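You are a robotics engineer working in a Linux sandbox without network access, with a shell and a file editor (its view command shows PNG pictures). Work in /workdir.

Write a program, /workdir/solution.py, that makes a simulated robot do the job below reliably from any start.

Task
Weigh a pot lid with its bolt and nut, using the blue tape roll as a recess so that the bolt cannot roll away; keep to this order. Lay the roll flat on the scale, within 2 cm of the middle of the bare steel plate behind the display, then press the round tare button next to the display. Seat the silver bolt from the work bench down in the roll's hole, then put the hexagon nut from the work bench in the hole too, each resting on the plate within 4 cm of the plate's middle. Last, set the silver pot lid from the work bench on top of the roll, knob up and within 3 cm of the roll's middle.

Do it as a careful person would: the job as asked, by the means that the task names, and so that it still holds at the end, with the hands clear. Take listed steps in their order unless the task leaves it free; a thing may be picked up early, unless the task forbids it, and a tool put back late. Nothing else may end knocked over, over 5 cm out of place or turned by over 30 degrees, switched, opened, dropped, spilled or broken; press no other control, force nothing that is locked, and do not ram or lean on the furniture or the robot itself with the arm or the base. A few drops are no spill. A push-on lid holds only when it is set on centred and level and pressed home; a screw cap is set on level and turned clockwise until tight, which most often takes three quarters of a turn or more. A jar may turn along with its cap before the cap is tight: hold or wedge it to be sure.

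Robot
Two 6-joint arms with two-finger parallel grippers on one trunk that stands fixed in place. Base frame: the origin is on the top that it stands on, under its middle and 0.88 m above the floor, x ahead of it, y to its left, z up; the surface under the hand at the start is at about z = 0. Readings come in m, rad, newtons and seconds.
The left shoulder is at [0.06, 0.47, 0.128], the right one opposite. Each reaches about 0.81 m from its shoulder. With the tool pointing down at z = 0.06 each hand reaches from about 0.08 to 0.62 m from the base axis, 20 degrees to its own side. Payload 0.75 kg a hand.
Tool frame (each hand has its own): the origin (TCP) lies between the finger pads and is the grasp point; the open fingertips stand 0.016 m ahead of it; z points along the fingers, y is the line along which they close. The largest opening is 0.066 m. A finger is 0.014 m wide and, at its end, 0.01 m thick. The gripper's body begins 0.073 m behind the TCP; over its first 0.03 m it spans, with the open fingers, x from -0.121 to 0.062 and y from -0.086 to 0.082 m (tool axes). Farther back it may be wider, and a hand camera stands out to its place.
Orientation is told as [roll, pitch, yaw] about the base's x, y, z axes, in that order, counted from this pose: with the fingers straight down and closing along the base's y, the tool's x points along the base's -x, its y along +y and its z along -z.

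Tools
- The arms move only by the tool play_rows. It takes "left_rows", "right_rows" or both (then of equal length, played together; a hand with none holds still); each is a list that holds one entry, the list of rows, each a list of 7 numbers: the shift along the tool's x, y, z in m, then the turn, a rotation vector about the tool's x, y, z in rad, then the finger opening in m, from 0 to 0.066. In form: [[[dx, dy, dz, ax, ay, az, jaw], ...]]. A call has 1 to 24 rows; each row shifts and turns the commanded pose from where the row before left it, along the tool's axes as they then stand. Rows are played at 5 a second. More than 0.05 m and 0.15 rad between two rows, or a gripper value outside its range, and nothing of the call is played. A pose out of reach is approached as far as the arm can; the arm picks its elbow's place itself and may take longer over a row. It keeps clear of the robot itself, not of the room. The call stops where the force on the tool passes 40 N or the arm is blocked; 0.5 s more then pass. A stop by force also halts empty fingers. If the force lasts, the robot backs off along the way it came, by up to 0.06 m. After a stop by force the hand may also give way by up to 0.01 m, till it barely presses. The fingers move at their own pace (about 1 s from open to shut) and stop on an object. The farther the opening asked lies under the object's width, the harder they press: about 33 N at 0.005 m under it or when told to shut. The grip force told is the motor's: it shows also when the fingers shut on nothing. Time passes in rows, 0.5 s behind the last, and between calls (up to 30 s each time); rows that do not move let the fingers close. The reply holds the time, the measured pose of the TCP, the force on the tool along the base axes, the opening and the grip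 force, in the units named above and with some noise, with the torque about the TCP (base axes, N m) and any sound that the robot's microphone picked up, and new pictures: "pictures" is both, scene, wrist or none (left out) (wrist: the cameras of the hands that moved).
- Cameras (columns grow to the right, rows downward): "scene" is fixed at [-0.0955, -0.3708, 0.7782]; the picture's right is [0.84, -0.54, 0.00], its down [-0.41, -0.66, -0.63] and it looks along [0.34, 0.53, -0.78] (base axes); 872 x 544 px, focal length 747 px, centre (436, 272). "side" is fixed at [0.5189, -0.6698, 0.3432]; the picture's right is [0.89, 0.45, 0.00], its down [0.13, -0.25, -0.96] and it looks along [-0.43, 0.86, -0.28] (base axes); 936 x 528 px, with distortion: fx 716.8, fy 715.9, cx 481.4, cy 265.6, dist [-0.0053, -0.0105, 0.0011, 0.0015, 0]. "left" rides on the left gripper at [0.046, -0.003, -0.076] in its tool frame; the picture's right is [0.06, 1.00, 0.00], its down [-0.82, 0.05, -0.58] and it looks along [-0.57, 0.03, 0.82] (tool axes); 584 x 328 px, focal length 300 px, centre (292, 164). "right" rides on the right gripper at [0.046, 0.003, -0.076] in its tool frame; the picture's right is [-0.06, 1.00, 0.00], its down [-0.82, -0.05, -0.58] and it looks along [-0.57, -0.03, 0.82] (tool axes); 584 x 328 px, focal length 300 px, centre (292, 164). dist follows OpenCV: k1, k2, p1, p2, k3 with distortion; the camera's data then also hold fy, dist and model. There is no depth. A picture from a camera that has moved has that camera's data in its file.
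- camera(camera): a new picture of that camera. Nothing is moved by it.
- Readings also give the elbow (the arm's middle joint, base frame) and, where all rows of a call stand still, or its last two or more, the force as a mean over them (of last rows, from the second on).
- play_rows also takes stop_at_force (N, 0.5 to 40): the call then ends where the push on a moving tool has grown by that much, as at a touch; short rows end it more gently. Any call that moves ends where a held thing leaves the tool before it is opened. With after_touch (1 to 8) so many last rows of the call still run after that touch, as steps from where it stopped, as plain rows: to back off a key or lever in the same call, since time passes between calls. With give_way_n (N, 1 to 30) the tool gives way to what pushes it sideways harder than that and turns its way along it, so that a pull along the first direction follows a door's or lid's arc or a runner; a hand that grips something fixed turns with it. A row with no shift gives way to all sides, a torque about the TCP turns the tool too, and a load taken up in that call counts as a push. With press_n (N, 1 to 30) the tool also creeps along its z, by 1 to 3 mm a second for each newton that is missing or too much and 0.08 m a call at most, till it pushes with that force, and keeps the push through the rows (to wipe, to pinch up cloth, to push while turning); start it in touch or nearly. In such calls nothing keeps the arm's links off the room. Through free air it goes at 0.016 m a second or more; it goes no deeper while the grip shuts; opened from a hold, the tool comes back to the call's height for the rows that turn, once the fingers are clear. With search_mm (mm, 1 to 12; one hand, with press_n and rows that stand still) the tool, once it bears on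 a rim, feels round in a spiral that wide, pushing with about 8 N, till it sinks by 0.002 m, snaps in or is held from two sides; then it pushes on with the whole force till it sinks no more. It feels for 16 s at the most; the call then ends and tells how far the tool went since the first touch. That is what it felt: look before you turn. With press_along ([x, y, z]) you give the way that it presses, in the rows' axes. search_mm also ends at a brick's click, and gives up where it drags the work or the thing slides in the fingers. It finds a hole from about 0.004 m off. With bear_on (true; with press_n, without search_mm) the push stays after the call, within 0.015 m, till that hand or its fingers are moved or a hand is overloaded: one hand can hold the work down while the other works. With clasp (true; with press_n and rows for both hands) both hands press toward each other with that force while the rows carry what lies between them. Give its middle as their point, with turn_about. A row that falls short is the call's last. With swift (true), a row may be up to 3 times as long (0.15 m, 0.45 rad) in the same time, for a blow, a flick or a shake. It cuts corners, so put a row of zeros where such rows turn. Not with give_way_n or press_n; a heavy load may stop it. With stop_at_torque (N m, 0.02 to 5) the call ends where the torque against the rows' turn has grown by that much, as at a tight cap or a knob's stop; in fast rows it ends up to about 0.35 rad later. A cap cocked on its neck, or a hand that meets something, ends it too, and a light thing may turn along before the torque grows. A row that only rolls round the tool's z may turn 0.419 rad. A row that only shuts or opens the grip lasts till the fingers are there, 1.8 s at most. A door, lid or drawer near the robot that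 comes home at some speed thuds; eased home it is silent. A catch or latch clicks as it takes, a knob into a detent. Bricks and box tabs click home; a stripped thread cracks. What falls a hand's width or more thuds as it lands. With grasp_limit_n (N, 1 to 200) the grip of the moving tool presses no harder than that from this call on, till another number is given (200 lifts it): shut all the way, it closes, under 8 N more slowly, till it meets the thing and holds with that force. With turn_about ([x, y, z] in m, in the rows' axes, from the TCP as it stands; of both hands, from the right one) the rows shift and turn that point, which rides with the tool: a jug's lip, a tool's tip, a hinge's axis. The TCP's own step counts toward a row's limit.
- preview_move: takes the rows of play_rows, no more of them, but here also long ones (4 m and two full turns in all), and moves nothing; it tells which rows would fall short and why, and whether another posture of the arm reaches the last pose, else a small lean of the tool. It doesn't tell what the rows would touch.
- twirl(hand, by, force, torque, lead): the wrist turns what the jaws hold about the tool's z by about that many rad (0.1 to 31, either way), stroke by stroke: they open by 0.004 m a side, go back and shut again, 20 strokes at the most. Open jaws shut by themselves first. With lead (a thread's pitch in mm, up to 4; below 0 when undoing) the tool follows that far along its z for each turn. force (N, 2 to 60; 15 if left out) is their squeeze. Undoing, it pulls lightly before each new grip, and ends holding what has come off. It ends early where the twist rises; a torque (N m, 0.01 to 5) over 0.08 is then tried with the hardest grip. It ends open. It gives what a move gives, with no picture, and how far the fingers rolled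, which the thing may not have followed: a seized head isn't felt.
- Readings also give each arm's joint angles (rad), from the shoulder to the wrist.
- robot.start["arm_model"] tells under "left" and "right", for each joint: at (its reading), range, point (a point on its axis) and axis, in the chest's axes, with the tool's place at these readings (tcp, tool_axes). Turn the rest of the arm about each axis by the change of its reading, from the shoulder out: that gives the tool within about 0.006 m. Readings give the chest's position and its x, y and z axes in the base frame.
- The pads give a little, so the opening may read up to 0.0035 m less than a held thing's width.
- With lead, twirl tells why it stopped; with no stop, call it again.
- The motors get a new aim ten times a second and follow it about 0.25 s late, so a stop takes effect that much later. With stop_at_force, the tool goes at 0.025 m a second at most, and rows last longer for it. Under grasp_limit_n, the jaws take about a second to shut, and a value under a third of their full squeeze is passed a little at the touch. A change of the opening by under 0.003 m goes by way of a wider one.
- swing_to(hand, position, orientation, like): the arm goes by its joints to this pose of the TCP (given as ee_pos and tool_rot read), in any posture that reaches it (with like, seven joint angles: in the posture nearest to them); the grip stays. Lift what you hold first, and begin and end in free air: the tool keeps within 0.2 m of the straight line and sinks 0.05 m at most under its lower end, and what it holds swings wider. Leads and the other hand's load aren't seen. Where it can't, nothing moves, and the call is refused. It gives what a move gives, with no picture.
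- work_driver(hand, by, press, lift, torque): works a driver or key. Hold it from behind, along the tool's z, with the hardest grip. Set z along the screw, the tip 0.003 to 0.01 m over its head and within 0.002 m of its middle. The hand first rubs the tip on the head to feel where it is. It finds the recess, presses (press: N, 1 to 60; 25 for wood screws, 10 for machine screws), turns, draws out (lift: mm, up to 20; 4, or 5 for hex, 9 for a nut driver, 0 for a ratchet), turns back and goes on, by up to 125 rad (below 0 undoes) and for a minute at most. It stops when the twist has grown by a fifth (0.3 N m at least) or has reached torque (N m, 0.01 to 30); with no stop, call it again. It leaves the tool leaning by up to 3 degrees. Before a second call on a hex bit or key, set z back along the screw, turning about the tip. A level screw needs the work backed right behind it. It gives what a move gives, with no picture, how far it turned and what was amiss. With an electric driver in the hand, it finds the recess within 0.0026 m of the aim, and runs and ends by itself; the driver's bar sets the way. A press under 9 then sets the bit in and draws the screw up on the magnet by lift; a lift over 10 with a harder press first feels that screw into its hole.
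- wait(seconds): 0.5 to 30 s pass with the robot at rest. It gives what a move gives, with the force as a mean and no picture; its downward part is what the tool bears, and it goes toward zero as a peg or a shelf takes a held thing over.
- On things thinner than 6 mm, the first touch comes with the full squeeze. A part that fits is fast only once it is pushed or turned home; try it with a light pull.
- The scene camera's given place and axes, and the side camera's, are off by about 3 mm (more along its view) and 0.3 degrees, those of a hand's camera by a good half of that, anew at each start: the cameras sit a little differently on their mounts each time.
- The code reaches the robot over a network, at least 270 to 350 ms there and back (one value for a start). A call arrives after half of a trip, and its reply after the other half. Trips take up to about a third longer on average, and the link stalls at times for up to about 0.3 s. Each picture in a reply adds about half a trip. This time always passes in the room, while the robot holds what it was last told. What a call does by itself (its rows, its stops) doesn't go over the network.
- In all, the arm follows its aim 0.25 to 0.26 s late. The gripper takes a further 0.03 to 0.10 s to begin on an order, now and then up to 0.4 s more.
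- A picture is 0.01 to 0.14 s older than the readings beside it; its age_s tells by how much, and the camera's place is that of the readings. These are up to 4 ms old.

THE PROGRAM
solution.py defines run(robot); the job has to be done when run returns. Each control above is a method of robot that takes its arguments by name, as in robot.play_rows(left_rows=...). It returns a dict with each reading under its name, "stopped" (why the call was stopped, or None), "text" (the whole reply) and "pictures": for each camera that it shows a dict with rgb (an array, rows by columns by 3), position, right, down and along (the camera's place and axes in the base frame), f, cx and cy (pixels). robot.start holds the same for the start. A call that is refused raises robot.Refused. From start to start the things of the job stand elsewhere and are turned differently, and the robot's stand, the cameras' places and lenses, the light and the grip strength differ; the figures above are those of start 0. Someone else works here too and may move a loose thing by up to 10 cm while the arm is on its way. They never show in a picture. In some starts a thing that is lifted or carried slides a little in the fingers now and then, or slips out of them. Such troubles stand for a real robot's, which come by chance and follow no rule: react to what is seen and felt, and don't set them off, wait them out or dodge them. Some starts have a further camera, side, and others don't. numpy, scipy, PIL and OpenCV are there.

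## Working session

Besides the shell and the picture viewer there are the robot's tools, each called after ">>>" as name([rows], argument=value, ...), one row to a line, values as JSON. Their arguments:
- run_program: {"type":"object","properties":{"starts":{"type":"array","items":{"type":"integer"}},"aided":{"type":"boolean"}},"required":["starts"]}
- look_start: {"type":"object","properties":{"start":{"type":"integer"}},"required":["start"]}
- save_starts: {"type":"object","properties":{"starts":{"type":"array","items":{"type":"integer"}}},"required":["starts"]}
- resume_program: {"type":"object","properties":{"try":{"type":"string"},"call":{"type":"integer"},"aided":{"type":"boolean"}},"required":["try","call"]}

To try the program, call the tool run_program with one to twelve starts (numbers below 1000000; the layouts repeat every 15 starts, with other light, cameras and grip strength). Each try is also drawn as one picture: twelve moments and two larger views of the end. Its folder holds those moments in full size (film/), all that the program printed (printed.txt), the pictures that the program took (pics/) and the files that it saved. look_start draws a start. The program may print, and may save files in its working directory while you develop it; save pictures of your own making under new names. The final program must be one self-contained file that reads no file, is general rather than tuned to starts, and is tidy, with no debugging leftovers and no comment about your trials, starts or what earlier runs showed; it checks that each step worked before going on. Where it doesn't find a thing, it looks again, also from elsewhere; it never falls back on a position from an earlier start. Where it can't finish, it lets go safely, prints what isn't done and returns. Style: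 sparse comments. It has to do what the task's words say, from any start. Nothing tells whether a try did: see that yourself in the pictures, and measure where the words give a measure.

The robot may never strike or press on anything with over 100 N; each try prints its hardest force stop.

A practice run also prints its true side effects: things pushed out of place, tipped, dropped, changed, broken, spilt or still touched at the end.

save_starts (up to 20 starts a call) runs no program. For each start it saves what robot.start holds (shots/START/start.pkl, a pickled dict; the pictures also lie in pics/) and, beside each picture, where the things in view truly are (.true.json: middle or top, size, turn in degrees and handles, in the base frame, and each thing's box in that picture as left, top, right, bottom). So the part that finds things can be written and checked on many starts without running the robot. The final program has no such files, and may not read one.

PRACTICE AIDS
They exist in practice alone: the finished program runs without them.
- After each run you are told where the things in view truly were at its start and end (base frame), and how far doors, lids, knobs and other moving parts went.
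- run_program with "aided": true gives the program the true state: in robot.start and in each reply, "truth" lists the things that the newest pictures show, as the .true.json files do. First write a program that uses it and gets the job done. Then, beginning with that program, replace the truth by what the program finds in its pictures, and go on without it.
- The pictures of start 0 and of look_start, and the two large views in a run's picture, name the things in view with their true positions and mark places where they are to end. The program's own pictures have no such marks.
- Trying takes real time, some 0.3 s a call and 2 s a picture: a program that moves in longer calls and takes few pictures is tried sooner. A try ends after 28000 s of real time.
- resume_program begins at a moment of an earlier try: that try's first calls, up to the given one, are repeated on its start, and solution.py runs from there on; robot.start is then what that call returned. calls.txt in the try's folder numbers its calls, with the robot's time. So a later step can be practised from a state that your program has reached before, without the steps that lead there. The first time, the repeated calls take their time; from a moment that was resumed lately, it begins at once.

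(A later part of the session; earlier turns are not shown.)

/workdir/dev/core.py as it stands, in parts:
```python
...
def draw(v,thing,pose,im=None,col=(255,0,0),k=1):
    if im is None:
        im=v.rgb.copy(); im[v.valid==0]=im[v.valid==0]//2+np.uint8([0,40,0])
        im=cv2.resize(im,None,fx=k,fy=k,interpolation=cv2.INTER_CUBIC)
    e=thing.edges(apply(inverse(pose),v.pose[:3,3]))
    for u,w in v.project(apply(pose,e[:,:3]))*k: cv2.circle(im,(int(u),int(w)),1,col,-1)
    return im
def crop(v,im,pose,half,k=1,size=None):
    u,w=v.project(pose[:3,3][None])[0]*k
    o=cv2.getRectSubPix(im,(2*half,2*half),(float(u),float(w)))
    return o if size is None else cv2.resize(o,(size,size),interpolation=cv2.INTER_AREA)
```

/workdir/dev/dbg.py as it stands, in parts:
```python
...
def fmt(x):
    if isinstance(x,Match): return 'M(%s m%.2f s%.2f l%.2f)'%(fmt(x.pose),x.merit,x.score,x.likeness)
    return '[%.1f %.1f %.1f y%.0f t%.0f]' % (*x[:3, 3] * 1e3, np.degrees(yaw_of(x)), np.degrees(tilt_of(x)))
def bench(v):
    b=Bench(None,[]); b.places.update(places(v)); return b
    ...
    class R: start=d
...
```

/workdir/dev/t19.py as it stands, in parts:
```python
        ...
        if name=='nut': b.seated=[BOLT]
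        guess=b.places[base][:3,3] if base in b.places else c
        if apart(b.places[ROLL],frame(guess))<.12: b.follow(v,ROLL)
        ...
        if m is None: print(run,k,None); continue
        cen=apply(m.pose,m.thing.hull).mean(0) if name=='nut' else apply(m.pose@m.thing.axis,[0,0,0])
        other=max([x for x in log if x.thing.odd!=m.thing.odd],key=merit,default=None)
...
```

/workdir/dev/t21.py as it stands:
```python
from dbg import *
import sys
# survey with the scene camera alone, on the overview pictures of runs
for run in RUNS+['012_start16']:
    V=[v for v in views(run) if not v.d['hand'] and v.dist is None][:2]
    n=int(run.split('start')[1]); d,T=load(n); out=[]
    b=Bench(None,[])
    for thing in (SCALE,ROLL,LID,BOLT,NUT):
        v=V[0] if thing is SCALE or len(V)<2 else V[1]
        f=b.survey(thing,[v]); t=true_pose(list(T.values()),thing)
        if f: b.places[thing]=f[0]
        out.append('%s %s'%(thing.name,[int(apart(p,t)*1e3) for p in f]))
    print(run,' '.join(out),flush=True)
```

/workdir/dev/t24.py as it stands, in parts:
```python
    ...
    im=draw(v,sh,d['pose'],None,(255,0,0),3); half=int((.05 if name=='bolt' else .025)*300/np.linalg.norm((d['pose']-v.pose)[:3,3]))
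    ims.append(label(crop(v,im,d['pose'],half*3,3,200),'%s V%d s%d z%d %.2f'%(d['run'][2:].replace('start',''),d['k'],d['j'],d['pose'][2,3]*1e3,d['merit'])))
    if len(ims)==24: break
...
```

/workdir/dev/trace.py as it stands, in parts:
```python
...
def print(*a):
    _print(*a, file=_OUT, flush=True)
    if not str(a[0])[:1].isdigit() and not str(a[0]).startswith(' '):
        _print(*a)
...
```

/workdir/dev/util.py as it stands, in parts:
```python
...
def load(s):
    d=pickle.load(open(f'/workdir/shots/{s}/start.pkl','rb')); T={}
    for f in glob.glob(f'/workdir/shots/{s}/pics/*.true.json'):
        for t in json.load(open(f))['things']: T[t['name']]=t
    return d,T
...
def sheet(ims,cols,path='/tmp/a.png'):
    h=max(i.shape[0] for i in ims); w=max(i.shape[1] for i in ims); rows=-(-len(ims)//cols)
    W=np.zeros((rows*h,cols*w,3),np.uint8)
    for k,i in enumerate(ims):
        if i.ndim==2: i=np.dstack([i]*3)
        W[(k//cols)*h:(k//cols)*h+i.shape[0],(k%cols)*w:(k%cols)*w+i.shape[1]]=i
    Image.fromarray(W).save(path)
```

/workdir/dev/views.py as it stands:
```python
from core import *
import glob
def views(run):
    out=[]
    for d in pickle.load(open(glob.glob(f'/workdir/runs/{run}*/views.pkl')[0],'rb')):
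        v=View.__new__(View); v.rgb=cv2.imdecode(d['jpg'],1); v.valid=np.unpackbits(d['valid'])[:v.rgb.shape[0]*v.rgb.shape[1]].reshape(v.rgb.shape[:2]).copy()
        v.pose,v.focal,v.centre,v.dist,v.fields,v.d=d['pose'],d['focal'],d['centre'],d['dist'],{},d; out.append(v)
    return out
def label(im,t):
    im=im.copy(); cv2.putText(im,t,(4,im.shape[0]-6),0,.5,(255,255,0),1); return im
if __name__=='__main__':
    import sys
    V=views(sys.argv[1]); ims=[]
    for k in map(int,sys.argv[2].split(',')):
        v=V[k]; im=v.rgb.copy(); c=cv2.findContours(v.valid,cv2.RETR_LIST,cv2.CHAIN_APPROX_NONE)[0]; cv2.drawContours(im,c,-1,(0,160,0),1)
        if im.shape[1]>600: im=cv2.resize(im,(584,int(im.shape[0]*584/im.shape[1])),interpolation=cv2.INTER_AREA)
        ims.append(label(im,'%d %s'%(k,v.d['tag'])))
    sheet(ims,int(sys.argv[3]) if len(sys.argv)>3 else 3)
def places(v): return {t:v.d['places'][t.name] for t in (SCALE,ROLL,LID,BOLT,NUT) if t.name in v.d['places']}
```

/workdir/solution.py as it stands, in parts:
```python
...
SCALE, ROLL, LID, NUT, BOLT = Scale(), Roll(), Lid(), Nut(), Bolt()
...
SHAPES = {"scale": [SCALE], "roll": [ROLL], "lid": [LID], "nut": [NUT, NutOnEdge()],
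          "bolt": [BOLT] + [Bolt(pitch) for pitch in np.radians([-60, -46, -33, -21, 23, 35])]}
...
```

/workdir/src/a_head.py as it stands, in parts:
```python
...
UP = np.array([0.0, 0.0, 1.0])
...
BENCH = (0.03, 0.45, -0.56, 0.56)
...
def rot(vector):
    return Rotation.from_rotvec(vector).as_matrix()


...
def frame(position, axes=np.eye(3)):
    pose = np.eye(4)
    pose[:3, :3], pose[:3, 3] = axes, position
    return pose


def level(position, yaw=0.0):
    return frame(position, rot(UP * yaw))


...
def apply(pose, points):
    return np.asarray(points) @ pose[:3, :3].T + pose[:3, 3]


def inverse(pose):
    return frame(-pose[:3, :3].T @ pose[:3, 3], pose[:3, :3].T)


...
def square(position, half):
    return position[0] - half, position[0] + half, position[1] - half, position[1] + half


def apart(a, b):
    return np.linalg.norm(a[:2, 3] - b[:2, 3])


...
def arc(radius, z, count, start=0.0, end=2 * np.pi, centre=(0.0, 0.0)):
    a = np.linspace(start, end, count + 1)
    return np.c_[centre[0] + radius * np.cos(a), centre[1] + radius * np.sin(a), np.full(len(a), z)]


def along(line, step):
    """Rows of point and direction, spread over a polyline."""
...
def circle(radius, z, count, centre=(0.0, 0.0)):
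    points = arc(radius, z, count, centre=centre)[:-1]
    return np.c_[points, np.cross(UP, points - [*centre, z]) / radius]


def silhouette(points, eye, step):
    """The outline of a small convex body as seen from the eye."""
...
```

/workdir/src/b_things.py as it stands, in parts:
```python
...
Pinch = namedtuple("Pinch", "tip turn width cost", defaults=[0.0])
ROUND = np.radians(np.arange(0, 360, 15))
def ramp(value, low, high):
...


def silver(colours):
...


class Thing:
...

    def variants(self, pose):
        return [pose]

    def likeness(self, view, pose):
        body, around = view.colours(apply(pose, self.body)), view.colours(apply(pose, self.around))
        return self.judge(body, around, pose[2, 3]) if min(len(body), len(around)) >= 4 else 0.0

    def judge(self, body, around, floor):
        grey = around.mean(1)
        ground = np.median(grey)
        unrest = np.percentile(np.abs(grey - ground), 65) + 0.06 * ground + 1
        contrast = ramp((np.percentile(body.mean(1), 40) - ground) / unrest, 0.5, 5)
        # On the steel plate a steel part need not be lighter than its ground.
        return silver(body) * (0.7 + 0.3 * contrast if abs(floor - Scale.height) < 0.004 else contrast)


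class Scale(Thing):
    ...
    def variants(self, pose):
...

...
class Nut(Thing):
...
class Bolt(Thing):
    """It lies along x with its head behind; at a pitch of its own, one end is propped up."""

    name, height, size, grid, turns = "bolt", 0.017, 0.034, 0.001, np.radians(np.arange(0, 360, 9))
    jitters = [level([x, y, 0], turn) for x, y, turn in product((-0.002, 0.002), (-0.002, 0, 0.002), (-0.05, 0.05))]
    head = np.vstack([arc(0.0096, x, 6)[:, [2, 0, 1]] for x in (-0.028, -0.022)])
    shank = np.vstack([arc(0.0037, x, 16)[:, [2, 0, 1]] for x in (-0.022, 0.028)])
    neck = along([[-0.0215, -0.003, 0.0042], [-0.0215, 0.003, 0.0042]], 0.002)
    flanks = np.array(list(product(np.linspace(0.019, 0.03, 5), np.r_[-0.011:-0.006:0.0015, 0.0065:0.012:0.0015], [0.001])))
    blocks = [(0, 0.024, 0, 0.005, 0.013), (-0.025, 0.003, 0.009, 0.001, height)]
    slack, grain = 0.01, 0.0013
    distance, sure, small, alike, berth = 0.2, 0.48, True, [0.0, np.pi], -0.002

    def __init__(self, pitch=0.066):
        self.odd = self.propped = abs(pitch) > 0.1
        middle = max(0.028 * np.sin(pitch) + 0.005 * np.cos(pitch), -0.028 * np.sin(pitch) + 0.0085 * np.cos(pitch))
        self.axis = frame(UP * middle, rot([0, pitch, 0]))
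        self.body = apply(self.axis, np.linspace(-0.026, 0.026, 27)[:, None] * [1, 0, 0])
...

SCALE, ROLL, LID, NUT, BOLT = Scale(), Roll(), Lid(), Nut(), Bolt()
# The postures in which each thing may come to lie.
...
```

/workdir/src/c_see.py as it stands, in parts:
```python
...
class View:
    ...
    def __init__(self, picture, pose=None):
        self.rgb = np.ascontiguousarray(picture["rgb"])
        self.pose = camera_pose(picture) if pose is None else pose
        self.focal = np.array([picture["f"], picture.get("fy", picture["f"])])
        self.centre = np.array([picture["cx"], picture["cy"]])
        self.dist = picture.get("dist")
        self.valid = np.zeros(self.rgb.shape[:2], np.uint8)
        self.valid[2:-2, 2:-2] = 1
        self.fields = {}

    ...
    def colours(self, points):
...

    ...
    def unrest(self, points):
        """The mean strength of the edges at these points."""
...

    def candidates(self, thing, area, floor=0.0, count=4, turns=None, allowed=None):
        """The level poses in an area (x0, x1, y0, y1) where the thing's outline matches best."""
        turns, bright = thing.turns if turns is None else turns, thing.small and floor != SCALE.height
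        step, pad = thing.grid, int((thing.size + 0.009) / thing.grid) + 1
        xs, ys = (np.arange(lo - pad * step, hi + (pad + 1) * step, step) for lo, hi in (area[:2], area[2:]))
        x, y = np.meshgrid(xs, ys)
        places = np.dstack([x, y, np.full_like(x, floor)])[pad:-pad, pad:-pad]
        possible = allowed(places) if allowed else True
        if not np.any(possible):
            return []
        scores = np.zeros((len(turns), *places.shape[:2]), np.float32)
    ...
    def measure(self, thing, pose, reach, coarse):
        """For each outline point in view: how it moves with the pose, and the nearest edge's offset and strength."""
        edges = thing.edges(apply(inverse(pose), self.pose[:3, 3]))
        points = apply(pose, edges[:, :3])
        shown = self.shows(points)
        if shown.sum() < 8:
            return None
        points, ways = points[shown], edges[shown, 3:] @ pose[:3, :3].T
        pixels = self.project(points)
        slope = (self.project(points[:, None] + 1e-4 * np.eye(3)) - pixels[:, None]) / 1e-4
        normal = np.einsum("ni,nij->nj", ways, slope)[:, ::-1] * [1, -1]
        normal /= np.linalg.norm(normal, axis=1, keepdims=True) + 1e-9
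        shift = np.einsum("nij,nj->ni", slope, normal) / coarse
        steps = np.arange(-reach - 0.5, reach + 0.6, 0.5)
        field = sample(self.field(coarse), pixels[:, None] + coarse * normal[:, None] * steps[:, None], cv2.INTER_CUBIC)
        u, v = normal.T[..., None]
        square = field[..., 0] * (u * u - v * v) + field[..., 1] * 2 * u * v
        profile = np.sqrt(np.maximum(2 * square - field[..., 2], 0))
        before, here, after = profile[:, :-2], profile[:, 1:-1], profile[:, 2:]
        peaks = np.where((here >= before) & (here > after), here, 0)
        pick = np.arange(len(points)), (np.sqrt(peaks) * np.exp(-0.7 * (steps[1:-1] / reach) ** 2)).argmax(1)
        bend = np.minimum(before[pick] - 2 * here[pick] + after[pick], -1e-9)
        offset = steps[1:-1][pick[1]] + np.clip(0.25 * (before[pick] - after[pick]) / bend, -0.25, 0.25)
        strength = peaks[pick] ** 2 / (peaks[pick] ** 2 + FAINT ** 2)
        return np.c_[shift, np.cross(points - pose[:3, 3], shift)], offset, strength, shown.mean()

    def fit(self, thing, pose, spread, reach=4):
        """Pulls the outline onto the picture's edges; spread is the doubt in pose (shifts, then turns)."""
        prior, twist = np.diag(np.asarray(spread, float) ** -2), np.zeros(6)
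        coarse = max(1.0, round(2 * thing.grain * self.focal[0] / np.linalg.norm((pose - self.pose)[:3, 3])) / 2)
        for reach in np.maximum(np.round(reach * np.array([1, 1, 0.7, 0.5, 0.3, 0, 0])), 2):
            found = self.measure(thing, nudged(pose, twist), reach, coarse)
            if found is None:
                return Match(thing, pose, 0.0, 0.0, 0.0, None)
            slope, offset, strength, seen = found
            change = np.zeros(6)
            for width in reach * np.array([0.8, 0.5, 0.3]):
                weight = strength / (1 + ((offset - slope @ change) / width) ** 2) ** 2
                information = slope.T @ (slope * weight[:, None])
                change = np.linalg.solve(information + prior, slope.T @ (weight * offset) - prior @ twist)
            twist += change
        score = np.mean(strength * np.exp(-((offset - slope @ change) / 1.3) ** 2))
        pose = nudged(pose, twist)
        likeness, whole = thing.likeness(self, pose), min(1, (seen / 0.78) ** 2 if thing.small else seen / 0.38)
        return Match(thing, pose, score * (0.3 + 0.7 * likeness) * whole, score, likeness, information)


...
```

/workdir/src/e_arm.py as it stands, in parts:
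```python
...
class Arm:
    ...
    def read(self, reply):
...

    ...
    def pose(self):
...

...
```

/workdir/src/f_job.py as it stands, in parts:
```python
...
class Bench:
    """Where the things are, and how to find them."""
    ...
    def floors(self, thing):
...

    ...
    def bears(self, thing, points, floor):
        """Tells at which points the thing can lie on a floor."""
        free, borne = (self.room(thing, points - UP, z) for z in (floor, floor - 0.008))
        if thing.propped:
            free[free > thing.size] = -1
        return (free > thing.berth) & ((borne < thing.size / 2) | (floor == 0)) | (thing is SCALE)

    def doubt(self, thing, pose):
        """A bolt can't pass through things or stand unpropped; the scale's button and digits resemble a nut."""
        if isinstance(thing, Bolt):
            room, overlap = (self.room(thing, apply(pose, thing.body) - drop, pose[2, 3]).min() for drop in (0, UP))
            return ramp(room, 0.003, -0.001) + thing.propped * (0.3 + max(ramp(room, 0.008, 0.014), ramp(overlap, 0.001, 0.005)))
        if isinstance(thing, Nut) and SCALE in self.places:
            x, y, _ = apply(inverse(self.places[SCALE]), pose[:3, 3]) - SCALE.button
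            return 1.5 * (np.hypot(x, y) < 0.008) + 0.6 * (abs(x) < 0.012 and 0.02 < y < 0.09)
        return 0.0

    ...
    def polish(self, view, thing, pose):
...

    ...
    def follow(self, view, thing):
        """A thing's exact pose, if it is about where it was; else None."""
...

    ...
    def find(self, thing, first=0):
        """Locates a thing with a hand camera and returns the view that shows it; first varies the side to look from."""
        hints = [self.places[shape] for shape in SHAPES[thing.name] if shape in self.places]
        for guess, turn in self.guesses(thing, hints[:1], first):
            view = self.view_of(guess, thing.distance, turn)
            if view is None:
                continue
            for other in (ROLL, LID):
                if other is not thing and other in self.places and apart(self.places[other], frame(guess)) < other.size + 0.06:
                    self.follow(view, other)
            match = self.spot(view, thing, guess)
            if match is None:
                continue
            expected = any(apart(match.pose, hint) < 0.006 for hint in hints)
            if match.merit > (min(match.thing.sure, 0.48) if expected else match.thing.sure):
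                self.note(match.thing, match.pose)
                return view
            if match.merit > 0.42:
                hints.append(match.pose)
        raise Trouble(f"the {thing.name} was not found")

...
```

View /tmp/a.png

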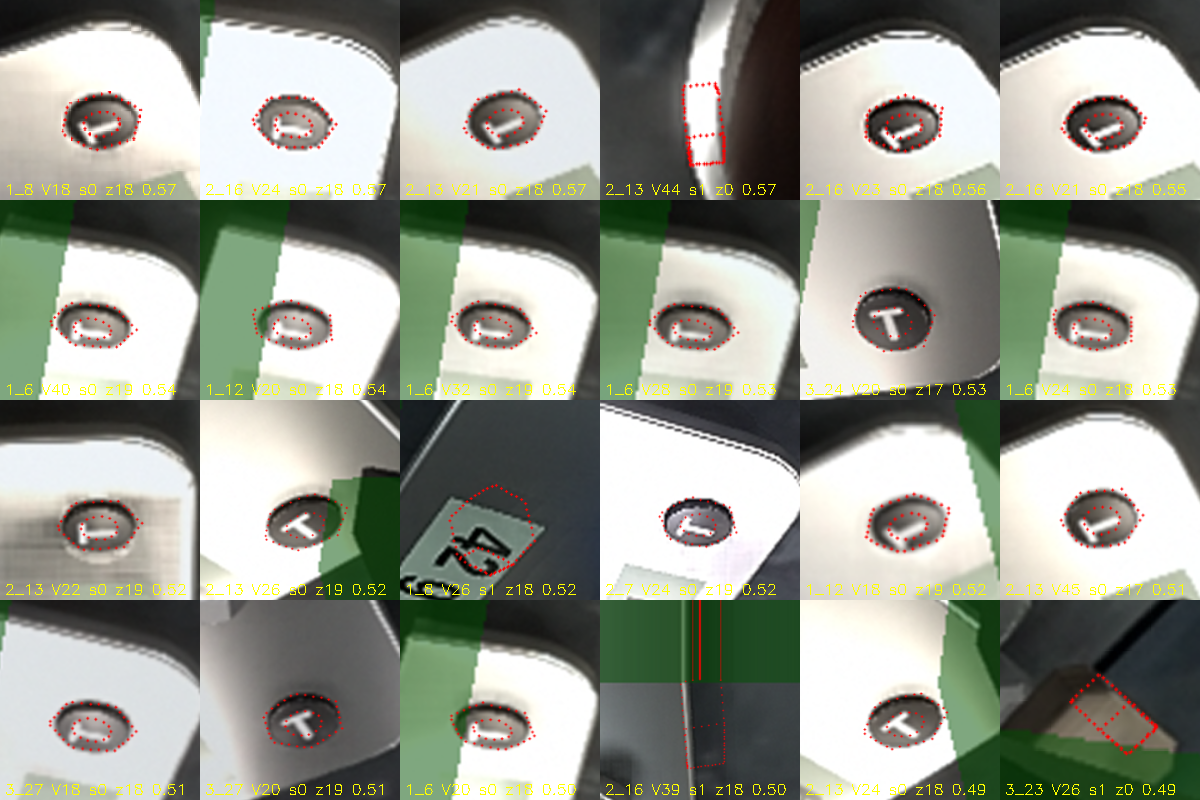

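```bash
cd /workdir/dev; python3 - <<'E'
from dbg import *
D=[d for f in glob.glob('/tmp/fp?.pkl') for d in pickle.load(open(f,'rb')) if d['name']=='nut' and d['run']=='011_start8' and d['k']==18]
d=max(D,key=lambda d:d['merit']); print(fmt(d['pose']),fmt(d['places']['scale']),d['merit'])
v=views('011_start8')[18]; b=bench(v); print(b.doubt(NUT,d['pose']), apply(inverse(b.places[SCALE]),d['pose'][:3,3])-SCALE.button, fmt(b.fit(v,NUT,d['pose'],3)))
def case(run,k,name,shape,pose):
    v=views(run)[k]; b=bench(v); b.follow(v,ROLL); off=v.d['off']; p=frame(off)@pose
    if name=='nut': b.seated=[BOLT]
    print(run,'roll',fmt(b.places[ROLL]),'floors',b.floors(shape),'start',fmt(p))
    m=b.polish(v,shape,p); print(' polish',fmt(m),'doubt',b.doubt(shape,m.pose),'bears',[bool(b.bears(shape,np.array([[*m.pose[:2,3],z]]),z)[0]) for z in b.floors(shape)])
    for z in b.floors(shape): print(' cands',round(z,3),[fmt(q) for q in v.candidates(shape,square(p[:3,3],.12),z,4,allowed=lambda P:b.bears(shape,P,z))])
    im=draw(v,shape,m.pose,None,(255,0,0),3); return crop(v,im,m.pose,250,3,400)
ims=[case('013_start26',31,'nut',NUT,level([.315,.074,.043])),
case('013_start20',19,'bolt',BOLT,level([.281,-.067,.041],np.radians(-156))),
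case('013_start21',19,'bolt',SHAPES['bolt'][7],level([.264,-.137,.018]))]
sheet(ims,3)
E
```

```text
[214.7 -47.3 18.2 y-2 t0] [303.7 14.8 -0.6 y-0 t0] 0.5745694187141116
0.0 [-0.00276454 -0.00782737 -0.00181998] M([214.6 -47.4 18.3 y-2 t0] m0.57 s0.73 l0.70)
013_start26 roll [313.9 23.0 17.9 y0 t0] floors [0.0, 0.018, np.float64(0.04285335936845956)] start [306.5 76.0 43.0 y0 t0]
 polish M([306.3 76.4 43.6 y0 t0] m0.28 s0.85 l0.04) doubt 0.0 bears [False, True, True]
 cands 0.0 ['[421.7 68.7 0.0 y40 t0]', '[418.2 53.3 0.0 y30 t0]', '[423.8 103.0 0.0 y20 t0]', '[387.4 109.3 0.0 y30 t0]']
 cands 0.018 ['[214.5 -27.9 18.0 y40 t0]', '[212.4 -23.7 18.0 y0 t0]', '[211.7 -32.1 18.0 y50 t0]', '[209.6 -27.9 18.0 y0 t0]']
 cands 0.043 ['[306.2 76.4 42.9 y0 t0]', '[285.9 42.8 42.9 y50 t0]', '[309.0 72.9 42.9 y10 t0]', '[292.2 52.6 42.9 y10 t0]']
013_start20 roll [317.9 -31.9 16.6 y15 t0] floors [0.0, 0.018, np.float64(0.04163177205168353)] start [278.7 -67.2 41.0 y-156 t0]
 polish M([279.5 -67.8 40.7 y-156 t0] m0.24 s0.79 l0.00) doubt 0.0 bears [False, False, True]
 cands 0.0 ['[328.7 52.8 0.0 y171 t0]', '[336.7 52.8 0.0 y171 t0]', '[305.7 52.8 0.0 y9 t0]', '[312.7 52.8 0.0 y9 t0]']
 cands 0.018 ['[303.7 -12.2 18.0 y18 t0]', '[272.7 -62.2 18.0 y-153 t0]', '[325.7 40.8 18.0 y180 t0]', '[332.7 40.8 18.0 y180 t0]']
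 cands 0.042 ['[316.7 20.8 41.6 y0 t0]', '[304.7 20.8 41.6 y0 t0]', '[322.7 19.8 41.6 y180 t0]', '[310.7 19.8 41.6 y180 t0]']
013_start21 roll [316.0 -84.9 17.6 y0 t0] floors [0.0, 0.018] start [261.6 -138.9 18.0 y0 t0]
 polish M([262.9 -139.4 18.1 y5 t0] m0.44 s0.55 l0.70) doubt 0.0 bears [False, True]
 cands 0.0 ['[241.6 -191.9 0.0 y0 t0]', '[235.6 -192.9 0.0 y40 t0]', '[248.6 -190.9 0.0 y40 t0]', '[257.6 -189.9 0.0 y40 t0]']
 cands 0.018 ['[218.6 -139.9 18.0 y20 t0]', '[262.6 -136.9 18.0 y20 t0]', '[224.6 -64.9 18.0 y50 t0]', '[237.6 -19.9 18.0 y20 t0]']
```

View /tmp/a.png

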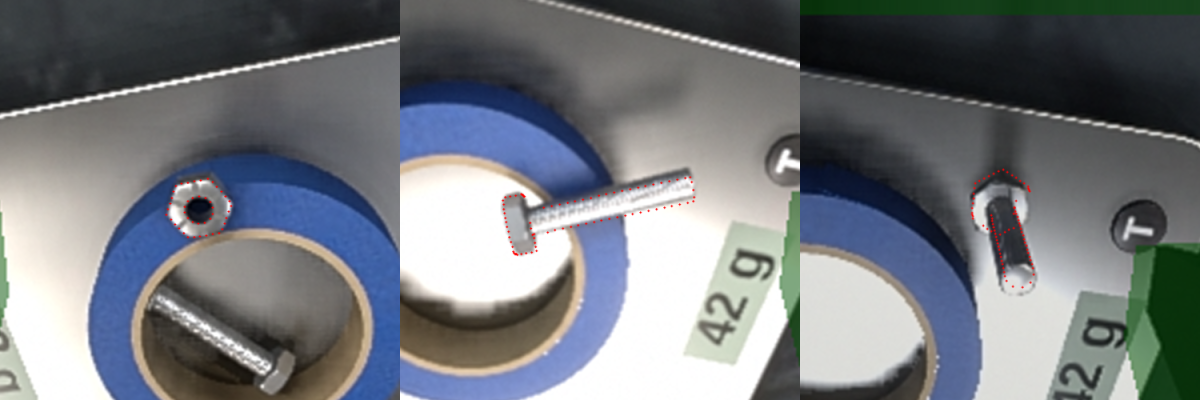

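```bash
cd /workdir; python3 - <<'E'
def sub(path, a, b):
    s=open(path).read(); assert s.count(a)==1,(path,a,s.count(a))
    open(path,'w').write(s.replace(a,b))
def between(path,a,b,new):
    s=open(path).read(); i=s.index(a); j=s.index(b,i); open(path,'w').write(s[:i]+new+s[j:])
t='src/b_things.py'
sub(t,'''        # On the steel plate a steel part need not be lighter than its ground.
        return silver(body) * (0.7 + 0.3 * contrast if abs(floor - Scale.height) < 0.004 else contrast)''','''        # Only on the dark bench must a steel part be lighter than its ground.
        return silver(body) * (0.7 + 0.3 * contrast if floor > 0.012 else contrast)''')
sub(t,'''    def variants(self, pose):
        return [pose]

    def likeness(self, view, pose):
        body''','''    def variants(self, pose):
        return [pose]

    def marks(self, points):
        """The parts of the outline that have to be seen."""
        return []

    def likeness(self, view, pose):
        body''')
between(t,'''    def likeness(self, view, pose):
        head, tip''','SCALE, ROLL, LID, NUT, BOLT = ','''    def marks(self, points):
        return [apply(inverse(self.axis), points)[:, 0] < -0.0205]

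    def likeness(self, view, pose):
        head, tip = (view.unrest(apply(pose @ self.axis, self.flanks * [end, 1, 1])) for end in (-1, 1))
        gleam = np.percentile(np.r_[0, view.colours(apply(pose @ self.axis, self.back)).mean(1)], 90) / view.white
        return super().likeness(view, pose) * ramp(gleam, 0.15, 0.6) * (1 - 0.3 * ramp(tip / head, 1.1, 1.5) * (not self.odd))


class BoltOnHead(Thing):
    name, height, size, grid, turns, jitters = "bolt", 0.057, 0.012, 0.001, Nut.turns, Nut.jitters
    head, shank = np.vstack([arc(0.0096, z, 6) for z in (0.001, 0.006)]), np.vstack([arc(0.0046, z, 16) for z in (0.006, height)])
    layers = [(0.005, along(arc(0.0096, 0.005, 6), 0.0019)), (height, circle(0.0042, height, 14))]
    body, around, hull = arc(0.007, 0.006, 18), Nut.around, head
    blocks = [(0, 0, 0, 0.0096, height)]
    pinches, slack, topple = [Pinch(0.036 * UP, turn, 0.0095) for turn in ROUND[:12]], 0.01, frame(0.005 * UP, rot([0, 0.55, 0]))
    distance, sure, small, odd, berth = 0.2, 0.48, True, True, 0.005

    def edges(self, eye):
        shank = silhouette(self.shank, eye, 0.003)
        return np.vstack([silhouette(self.head, eye, 0.0016), shank[shank[:, 2] > 0.01], self.layers[1][1]])

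    def marks(self, points):
        return [points[:, 2] < 0.008, points[:, 2] > 0.054]


''')
sub(t,"    blocks = [(0, 0.024, 0, 0.005, 0.013)","    back = np.array(list(product(np.linspace(-0.016, 0.024, 15), np.linspace(-0.003, 0.003, 5), [0.002])))\n    blocks = [(0, 0.024, 0, 0.005, 0.013)")
c='src/c_see.py'
sub(c,"thing.small and floor != SCALE.height","thing.small and floor == 0")
sub(c,"        self.dist = picture.get(\"dist\")\n","        self.dist, self.white = picture.get(\"dist\"), np.percentile(self.rgb.mean(2), 99.9) + 1\n")
sub(c,"offset, strength, shown.mean()","offset, strength, edges[shown, :3], shown.mean()")
sub(c,"slope, offset, strength, seen = found","slope, offset, strength, points, seen = found")
sub(c,"""        score = np.mean(strength * np.exp(-((offset - slope @ change) / 1.3) ** 2))
""","""        agreement = strength * np.exp(-((offset - slope @ change) / 1.3) ** 2)
        marks = [agreement[mark].sum() / max(mark.sum(), 1) for mark in thing.marks(points)]
        score = agreement.mean() * np.prod([0.6 + 0.4 * ramp(mark, 0.25, 0.5) for mark in marks])
""")
f='src/f_job.py'
sub(f,"1.5 * (np.hypot(x, y) < 0.008) + 0.6 * (abs(x) < 0.012 and 0.02 < y < 0.09)","1.5 * (np.hypot(x, y) < 0.014) + 0.6 * (abs(x) < 0.016 and 0.018 < y < 0.092)")
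sub(f,"""        return (free > thing.berth) & ((borne < thing.size / 2) | (floor == 0)) | (thing is SCALE)""","""        borne = (borne < thing.size / (2 if floor > SCALE.height else 8)) | (floor == 0)
        return ((free > thing.berth) & borne | (thing is SCALE)) & (points[..., 0] < BENCH[1] - 0.015)""")
sub(f,'''            for other in (ROLL, LID):
                if other is not thing and other in self.places and apart(self.places[other], frame(guess)) < other.size + 0.06:
                    self.follow(view, other)
''','''            for other in (ROLL, LID, *self.seated):
                if other is not thing and other in self.places and apart(self.places[other], frame(guess)) < other.size + 0.06:
                    self.follow(view, other)
''')
sub('dev/views.py',"; out.append(v)","; v.white=np.percentile(v.rgb.mean(2),99.9)+1; out.append(v)")
sub('dev/views.py',"def places(v): return {t:v.d","def places(v): return {SHAPES[t.name][v.d.get('shapes',{}).get(t.name,0)]:v.d")
E
cd dev; sed -i "s/guess=b.places\[base\]\[:3,3\] if base in b.places else c/guess=b.places[b.shape(base)][:3,3] if b.shape(base) in b.places else c/; s/cen=apply(m.pose,m.thing.hull).mean(0) if name=='nut' else/cen=apply(m.pose,UP*m.thing.height\/2) if not hasattr(m.thing,'axis') else/" t19.py
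(OMP_NUM_THREADS=1 timeout 570 python3 t19.py bolt 013_start20 013_start21 013_start24 013_start25 013_start27 013_start22 013_start23 013_start26 > /tmp/bolt.txt 2>&1 &) ; OMP_NUM_THREADS=1 timeout 560 python3 t19.py nut 013_start22 013_start23 013_start25 013_start26 > /tmp/nut.txt 2>&1; cat /tmp/nut.txt;  OMP_NUM_THREADS=1 timeout 400 python3 t21.py; cat /tmp/bolt.txt
```

```text
013_start22 24 seen true [210. 174.   4.] t 0 -> sh0 m0.92 err [0. 1. 1.] other 0.47 far sh0 0.30 0.8s
013_start22 26 seen true [286.  47.  22.] t 0 -> sh0 m0.79 err [-1.  1.  1.] other 0.46 far sh0 0.41 0.9s
013_start22 28 seen true [286.  36.  22.] t 0 -> sh0 m0.71 err [-0.  1.  0.] other 0.36 far sh0 0.38 0.8s
013_start22 30 seen true [322. -16.  22.] t 0 -> sh0 m0.64 err [0. 1. 1.] other 0.48 far sh0 0.37 2.1s
013_start23 20 seen true [197. 188.   4.] t 0 -> sh0 m0.92 err [0. 1. 1.] other 0.38 far sh0 0.23 0.7s
013_start23 22 seen true [266.  95.  22.] t 0 -> sh0 m0.79 err [ 0. -0.  0.] other 0.45 far sh0 0.41 0.8s
013_start23 24 seen true [284.  74.  22.] t 0 -> sh0 m0.68 err [ 0. -0.  0.] other 0.45 far sh1 0.45 2.1s
013_start23 26 seen true [325.  50.  22.] t 180 -> sh0 m0.55 err [ 1. -0.  0.] other 0.42 far sh1 0.30 2.0s
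013_start25 29 seen true [237.  72.   4.] t 0 -> sh0 m0.79 err [-1.  0.  1.] other 0.47 far sh0 0.10 0.8s
013_start25 31 seen true [266.   2.  22.] t 0 -> sh0 m0.90 err [ 1. -0.  0.] other 0.42 far sh0 0.44 0.9s
013_start25 33 seen true [339. -98.  22.] t 180 -> sh0 m0.57 err [-0.  2.  0.] other 0.33 far sh0 0.35 2.2s
013_start26 27 seen true [231. 275.   4.] t 0 -> sh0 m0.89 err [2. 2. 1.] other 0.42 far sh0 0.31 0.6s
013_start26 29 seen true [297. 105.  22.] t 0 -> sh0 m0.84 err [0. 0. 1.] other 0.38 far sh0 0.41 0.9s
013_start26 31 seen true [307.  76.  47.] t 0 -> sh0 m0.68 err [-0.  0.  1.] other 0.34 far sh0 0.38 2.2s
005_start0 scale [3, 183] roll [] lid [4, 301] bolt [3, 593] nut [3, 309]
006_start1 scale [9, 489, 568] roll [7] lid [6, 308] bolt [10, 762] nut [10, 293, 510]
006_start2 scale [5, 168] roll [6] lid [4, 328] bolt [1, 234] nut [3]
006_start3 scale [12, 173] roll [] lid [13, 323] bolt [13, 740] nut [13]
006_start4 scale [8] roll [4] lid [4] bolt [4] nut [6]
011_start10 scale [7, 182] roll [6] lid [8, 373] bolt [7, 776] nut [8, 313]
011_start11 scale [7, 175] roll [7] lid [5, 402] bolt [22] nut [9, 800, 580]
011_start12 scale [5] roll [4] lid [5, 342, 372] bolt [6, 699] nut [4, 362]
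011_start13 scale [4, 545, 504] roll [4] lid [4, 320] bolt [4] nut [3]
011_start14 scale [4, 176] roll [5] lid [6, 354] bolt [5, 662] nut [6]
011_start5 scale [7, 184] roll [5] lid [3, 364] bolt [7] nut [6, 360]
011_start6 scale [3] roll [3] lid [2, 311] bolt [3] nut [2, 406]
011_start7 scale [9, 172] roll [6] lid [8, 343, 351] bolt [0] nut [5, 272]
011_start8 scale [3, 192, 169] roll [1] lid [3, 335, 388] bolt [7] nut [1]
011_start9 scale [9, 192] roll [6] lid [9, 344] bolt [5, 738, 641] nut [5]
012_start16 scale [4, 168, 200] roll [0, 707] lid [2] bolt [0] nut [3, 279]
013_start20 17 seen true [ 195. -218.    9.] t 0 -> sh0 m0.80 err [ 1. -1. -3.] other 0.05 far sh0 0.13 1.6s
013_start20 19 seen true [279. -67.  47.] t 96 -> sh0 m0.63 err [ 1. -1.  1.] other 0.24 far sh0 0.38 3.2s
013_start21 17 seen true [ 196. -283.    9.] t 0 -> sh0 m0.78 err [-1.  2. -4.] other 0.07 far sh0 0.16 1.3s
013_start21 19 seen true [ 262. -139.   46.] t 94 -> sh7 m0.50 err [1. 1. 0.] other 0.37 far sh0 0.37 14.4s
013_start24 15 seen true [ 186. -250.    9.] t 0 -> sh0 m0.72 err [ 2.  1. -3.] other 0.04 far sh7 0.04 0.9s
013_start24 17 seen true [ 257. -134.    6.] t 120 -> sh0 m0.76 err [-1. -0.  1.] other 0.35 far sh0 0.24 5.2s
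013_start24 19 seen true [ 257. -134.    6.] t 120 -> sh0 m0.84 err [ 1.  0. -0.] other 0.40 far sh0 0.33 5.2s
013_start24 21 HID  true [ 227. -111.   25.] t 60 -> sh0 m0.35 err [ 78. 136.  24.] other 0.33 far sh0 0.35 17.9s
013_start25 17 seen true [ 194. -210.    9.] t 0 -> sh0 m0.65 err [ 1.  0. -2.] other 0.07 far sh0 0.32 4.2s
013_start25 19 seen true [ 147. -190.    9.] t 0 -> sh0 m0.77 err [-1.  1. -3.] other 0.08 far sh0 0.19 1.8s
013_start25 22 seen true [ 262. -118.   39.] t 69 -> sh0 m0.60 err [-1.  2. 10.] other 0.56 far sh4 0.30 3.5s
013_start25 24 seen true [ 186. -170.   18.] t 61 -> sh5 m0.64 err [ 2.  2. -3.] other 0.41 far sh0 0.19 13.1s
013_start25 26 seen true [ 148. -186.    9.] t 0 -> sh0 m0.77 err [ 3.  0. -4.] other 0.22 far sh0 0.32 3.8s
013_start25 28 seen true [325. -70.  26.] t 60 -> sh0 m0.68 err [ 1. -1. -0.] other 0.32 far sh1 0.23 3.3s
013_start27 17 seen true [ 209. -271.    9.] t 0 -> sh0 m0.81 err [-1.  2. -4.] other 0.07 far sh0 0.15 1.5s
013_start27 19 seen true [ 299. -150.   27.] t 0 -> sh0 m0.52 err [-0.  1. -2.] other 0.29 far sh0 0.22 13.8s
013_start27 21 seen true [ 299. -150.   27.] t 0 -> sh0 m0.49 err [-0.  1. -3.] other 0.29 far sh0 0.22 13.5s
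013_start27 23 HID  true [ 299. -150.   27.] t 0 -> sh0 m0.33 err [122. 106.  -3.] other 0.21 far sh0 0.33 13.4s
013_start27 26 HID  true [ 299. -150.   27.] t 0 -> sh6 m0.25 err [ 80. 188.  -7.] other 0.23 far sh6 0.25 14.0s
013_start22 17 seen true [ 230. -159.    9.] t 0 -> sh0 m0.79 err [ 3. -1. -1.] other 0.20 far sh0 0.22 3.8s
```

```bash
cd /workdir; python3 - <<'E'
def sub(path, a, b):
    s=open(path).read(); assert s.count(a)==1,(path,a,s.count(a))
    open(path,'w').write(s.replace(a,b))
sub('src/f_job.py',"""        borne = (borne < thing.size / (2 if floor > SCALE.height else 8)) | (floor == 0)
        return ((free > thing.berth) & borne | (thing is SCALE)) & (points[..., 0] < BENCH[1] - 0.015)""",
"""        fits = (free > thing.berth) & ((borne < thing.size / 4) | (floor == 0))
        return (fits | (thing is SCALE)) & (points[..., 0] < BENCH[1] - 0.015)""")
E
cd dev; cat > t27.py <<'E'
from dbg import *
import sys
# re-score the stored false matches with the present code
name=sys.argv[1]
D=[d for f in sorted(glob.glob('/tmp/fp?.pkl')) for d in pickle.load(open(f,'rb')) if d['name']==name and d['merit']>.38]
VV={}; R=[]
for d in D:
    if d['run'] not in VV: VV[d['run']]=views(d['run'])
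    v=VV[d['run']][d['k']]; sh=SHAPES[name][d['j']]; b=Bench(None,[]); b.places.update({SHAPES[n][0]:p for n,p in d['places'].items()})
    if name=='nut':
        if apart(d['pose'],frame(v.d['truth']['bolt']['centre']))<.04 and 'put:nut' not in v.d['tag']: continue
        b.seated=[BOLT]*('put:nut' in v.d['tag'])
    z=min(b.floors(sh),key=lambda z:abs(z-d['pose'][2,3]))
    if not b.bears(sh,np.array([[*d['pose'][:2,3],z]]),z)[0] and d['err']>.02: continue
    m=b.polish(v,sh,d['pose']); R.append(dict(d,pose=m.pose,merit=m.merit))
best={}
for d in R:
    if d['err']<.008: best[d['run'],d['k']]=max(best.get((d['run'],d['k']),d),d,key=lambda r:r['merit'])
print('true',sorted((round(float(d['merit']),2),d['run'][2:],d['k'],d['j']) for d in best.values())[:16],len(best))
ims=[]
for d in sorted([d for d in R if d['err']>.02],key=lambda d:-d['merit'])[:12]:
    v=VV[d['run']][d['k']]; sh=SHAPES[name][d['j']]
    im=draw(v,sh,d['pose'],None,(255,0,0),3); half=int((.05 if name=='bolt' else .025)*300/np.linalg.norm((d['pose']-v.pose)[:3,3]))
    ims.append(label(crop(v,im,d['pose'],half*3,3,200),'%s V%d s%d z%d %.2f'%(d['run'][2:].replace('start',''),d['k'],d['j'],d['pose'][2,3]*1e3,d['merit'])))
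sheet(ims,6,'/tmp/%s.png'%name)
E
(OMP_NUM_THREADS=1 python3 t27.py nut > /tmp/n.txt 2>&1 &); OMP_NUM_THREADS=1 python3 t27.py bolt; sleep 5; cat /tmp/n.txt; python3 -c "
from PIL import Image; import numpy as np
Image.fromarray(np.vstack([np.array(Image.open('/tmp/%s.png'%n)) for n in('bolt','nut')])).save('/tmp/a.png')"
```

```text
true [(0.35, '2_start16', 23, 0), (0.39, '2_start13', 34, 0), (0.4, '2_start13', 31, 5), (0.42, '2_start13', 30, 2), (0.45, '1_start11', 21, 0), (0.47, '2_start13', 29, 3), (0.48, '2_start7', 37, 3), (0.49, '3_start25', 24, 4), (0.5, '2_start7', 34, 2), (0.5, '3_start21', 19, 7), (0.52, '3_start27', 19, 0), (0.53, '2_start13', 23, 0), (0.53, '2_start13', 25, 0), (0.53, '2_start16', 42, 0), (0.53, '2_start7', 33, 3), (0.54, '2_start13', 33, 3)] 116
true [(0.39, '2_start16', 40, 0), (0.41, '2_start16', 41, 0), (0.49, '2_start16', 52, 1), (0.51, '2_start13', 51, 1), (0.52, '2_start16', 42, 1), (0.52, '2_start16', 53, 1), (0.53, '3_start23', 26, 0), (0.58, '3_start25', 33, 0), (0.59, '3_start23', 25, 0), (0.61, '2_start13', 39, 1), (0.62, '1_start10', 28, 0), (0.62, '1_start12', 28, 0), (0.62, '2_start13', 41, 1), (0.63, '2_start16', 48, 1), (0.65, '1_start6', 55, 0), (0.67, '3_start23', 23, 0)] 52
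```

View /tmp/a.png

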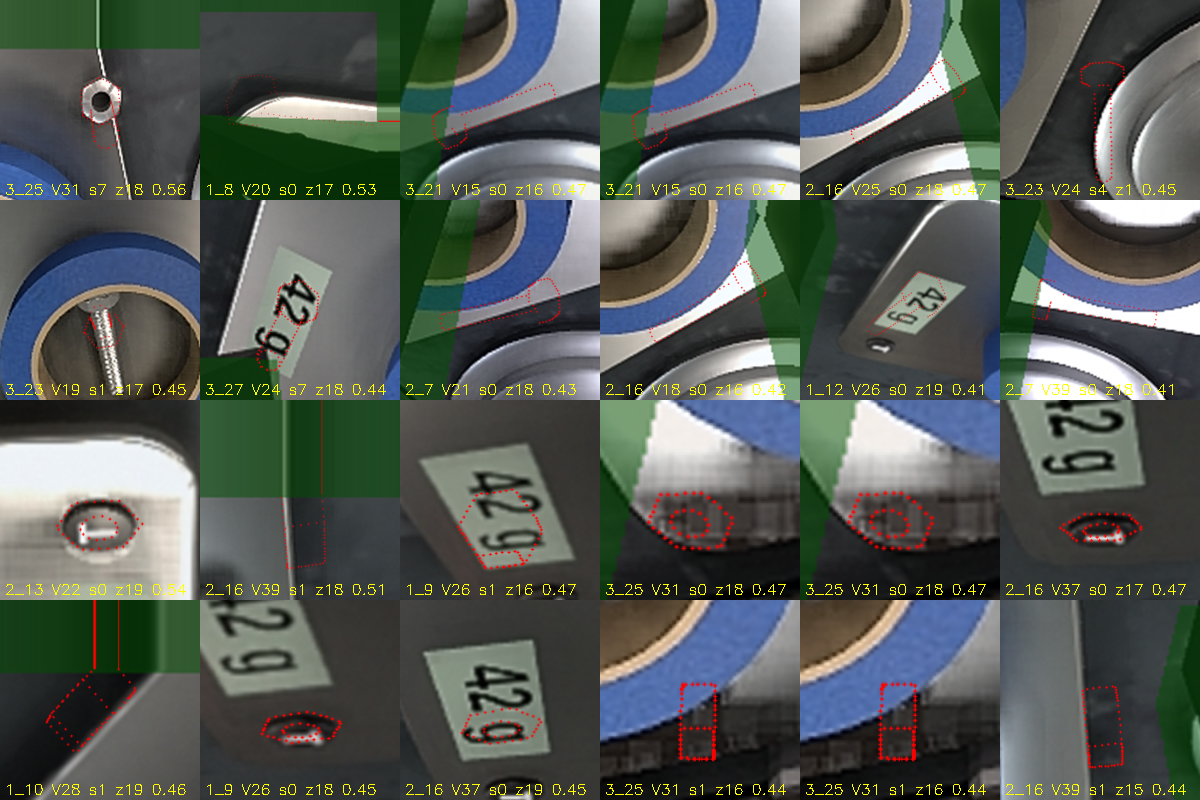

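```bash
cd /workdir && cat build.sh && wc -l src/* && ls runs | tail -30
```

```text
#!/bin/bash
# build.sh [trace|moves]: concatenates src into solution.py
cd /workdir; cat src/[a-z]_*.py > solution.py
if [ -n "$1" ]; then echo "_MOVES = $([ $1 = moves ] && echo True || echo False)" >> solution.py; cat dev/trace.py >> solution.py; fi
python3 -c "import ast;ast.parse(open('solution.py').read())" && wc -l solution.py
  128 src/a_head.py
  205 src/b_things.py
  171 src/c_see.py
   89 src/d_kin.py
  173 src/e_arm.py
  456 src/f_job.py
 1222 total
006_start1
006_start2
006_start3
006_start4
007_start1
008_start1
009_start1
010_start1
011_start10
011_start11
011_start12
011_start13
011_start14
011_start5
011_start6
011_start7
011_start8
011_start9
012_start13
012_start16
012_start5
012_start7
013_start20
013_start21
013_start22
013_start23
013_start24
013_start25
013_start26
013_start27
```

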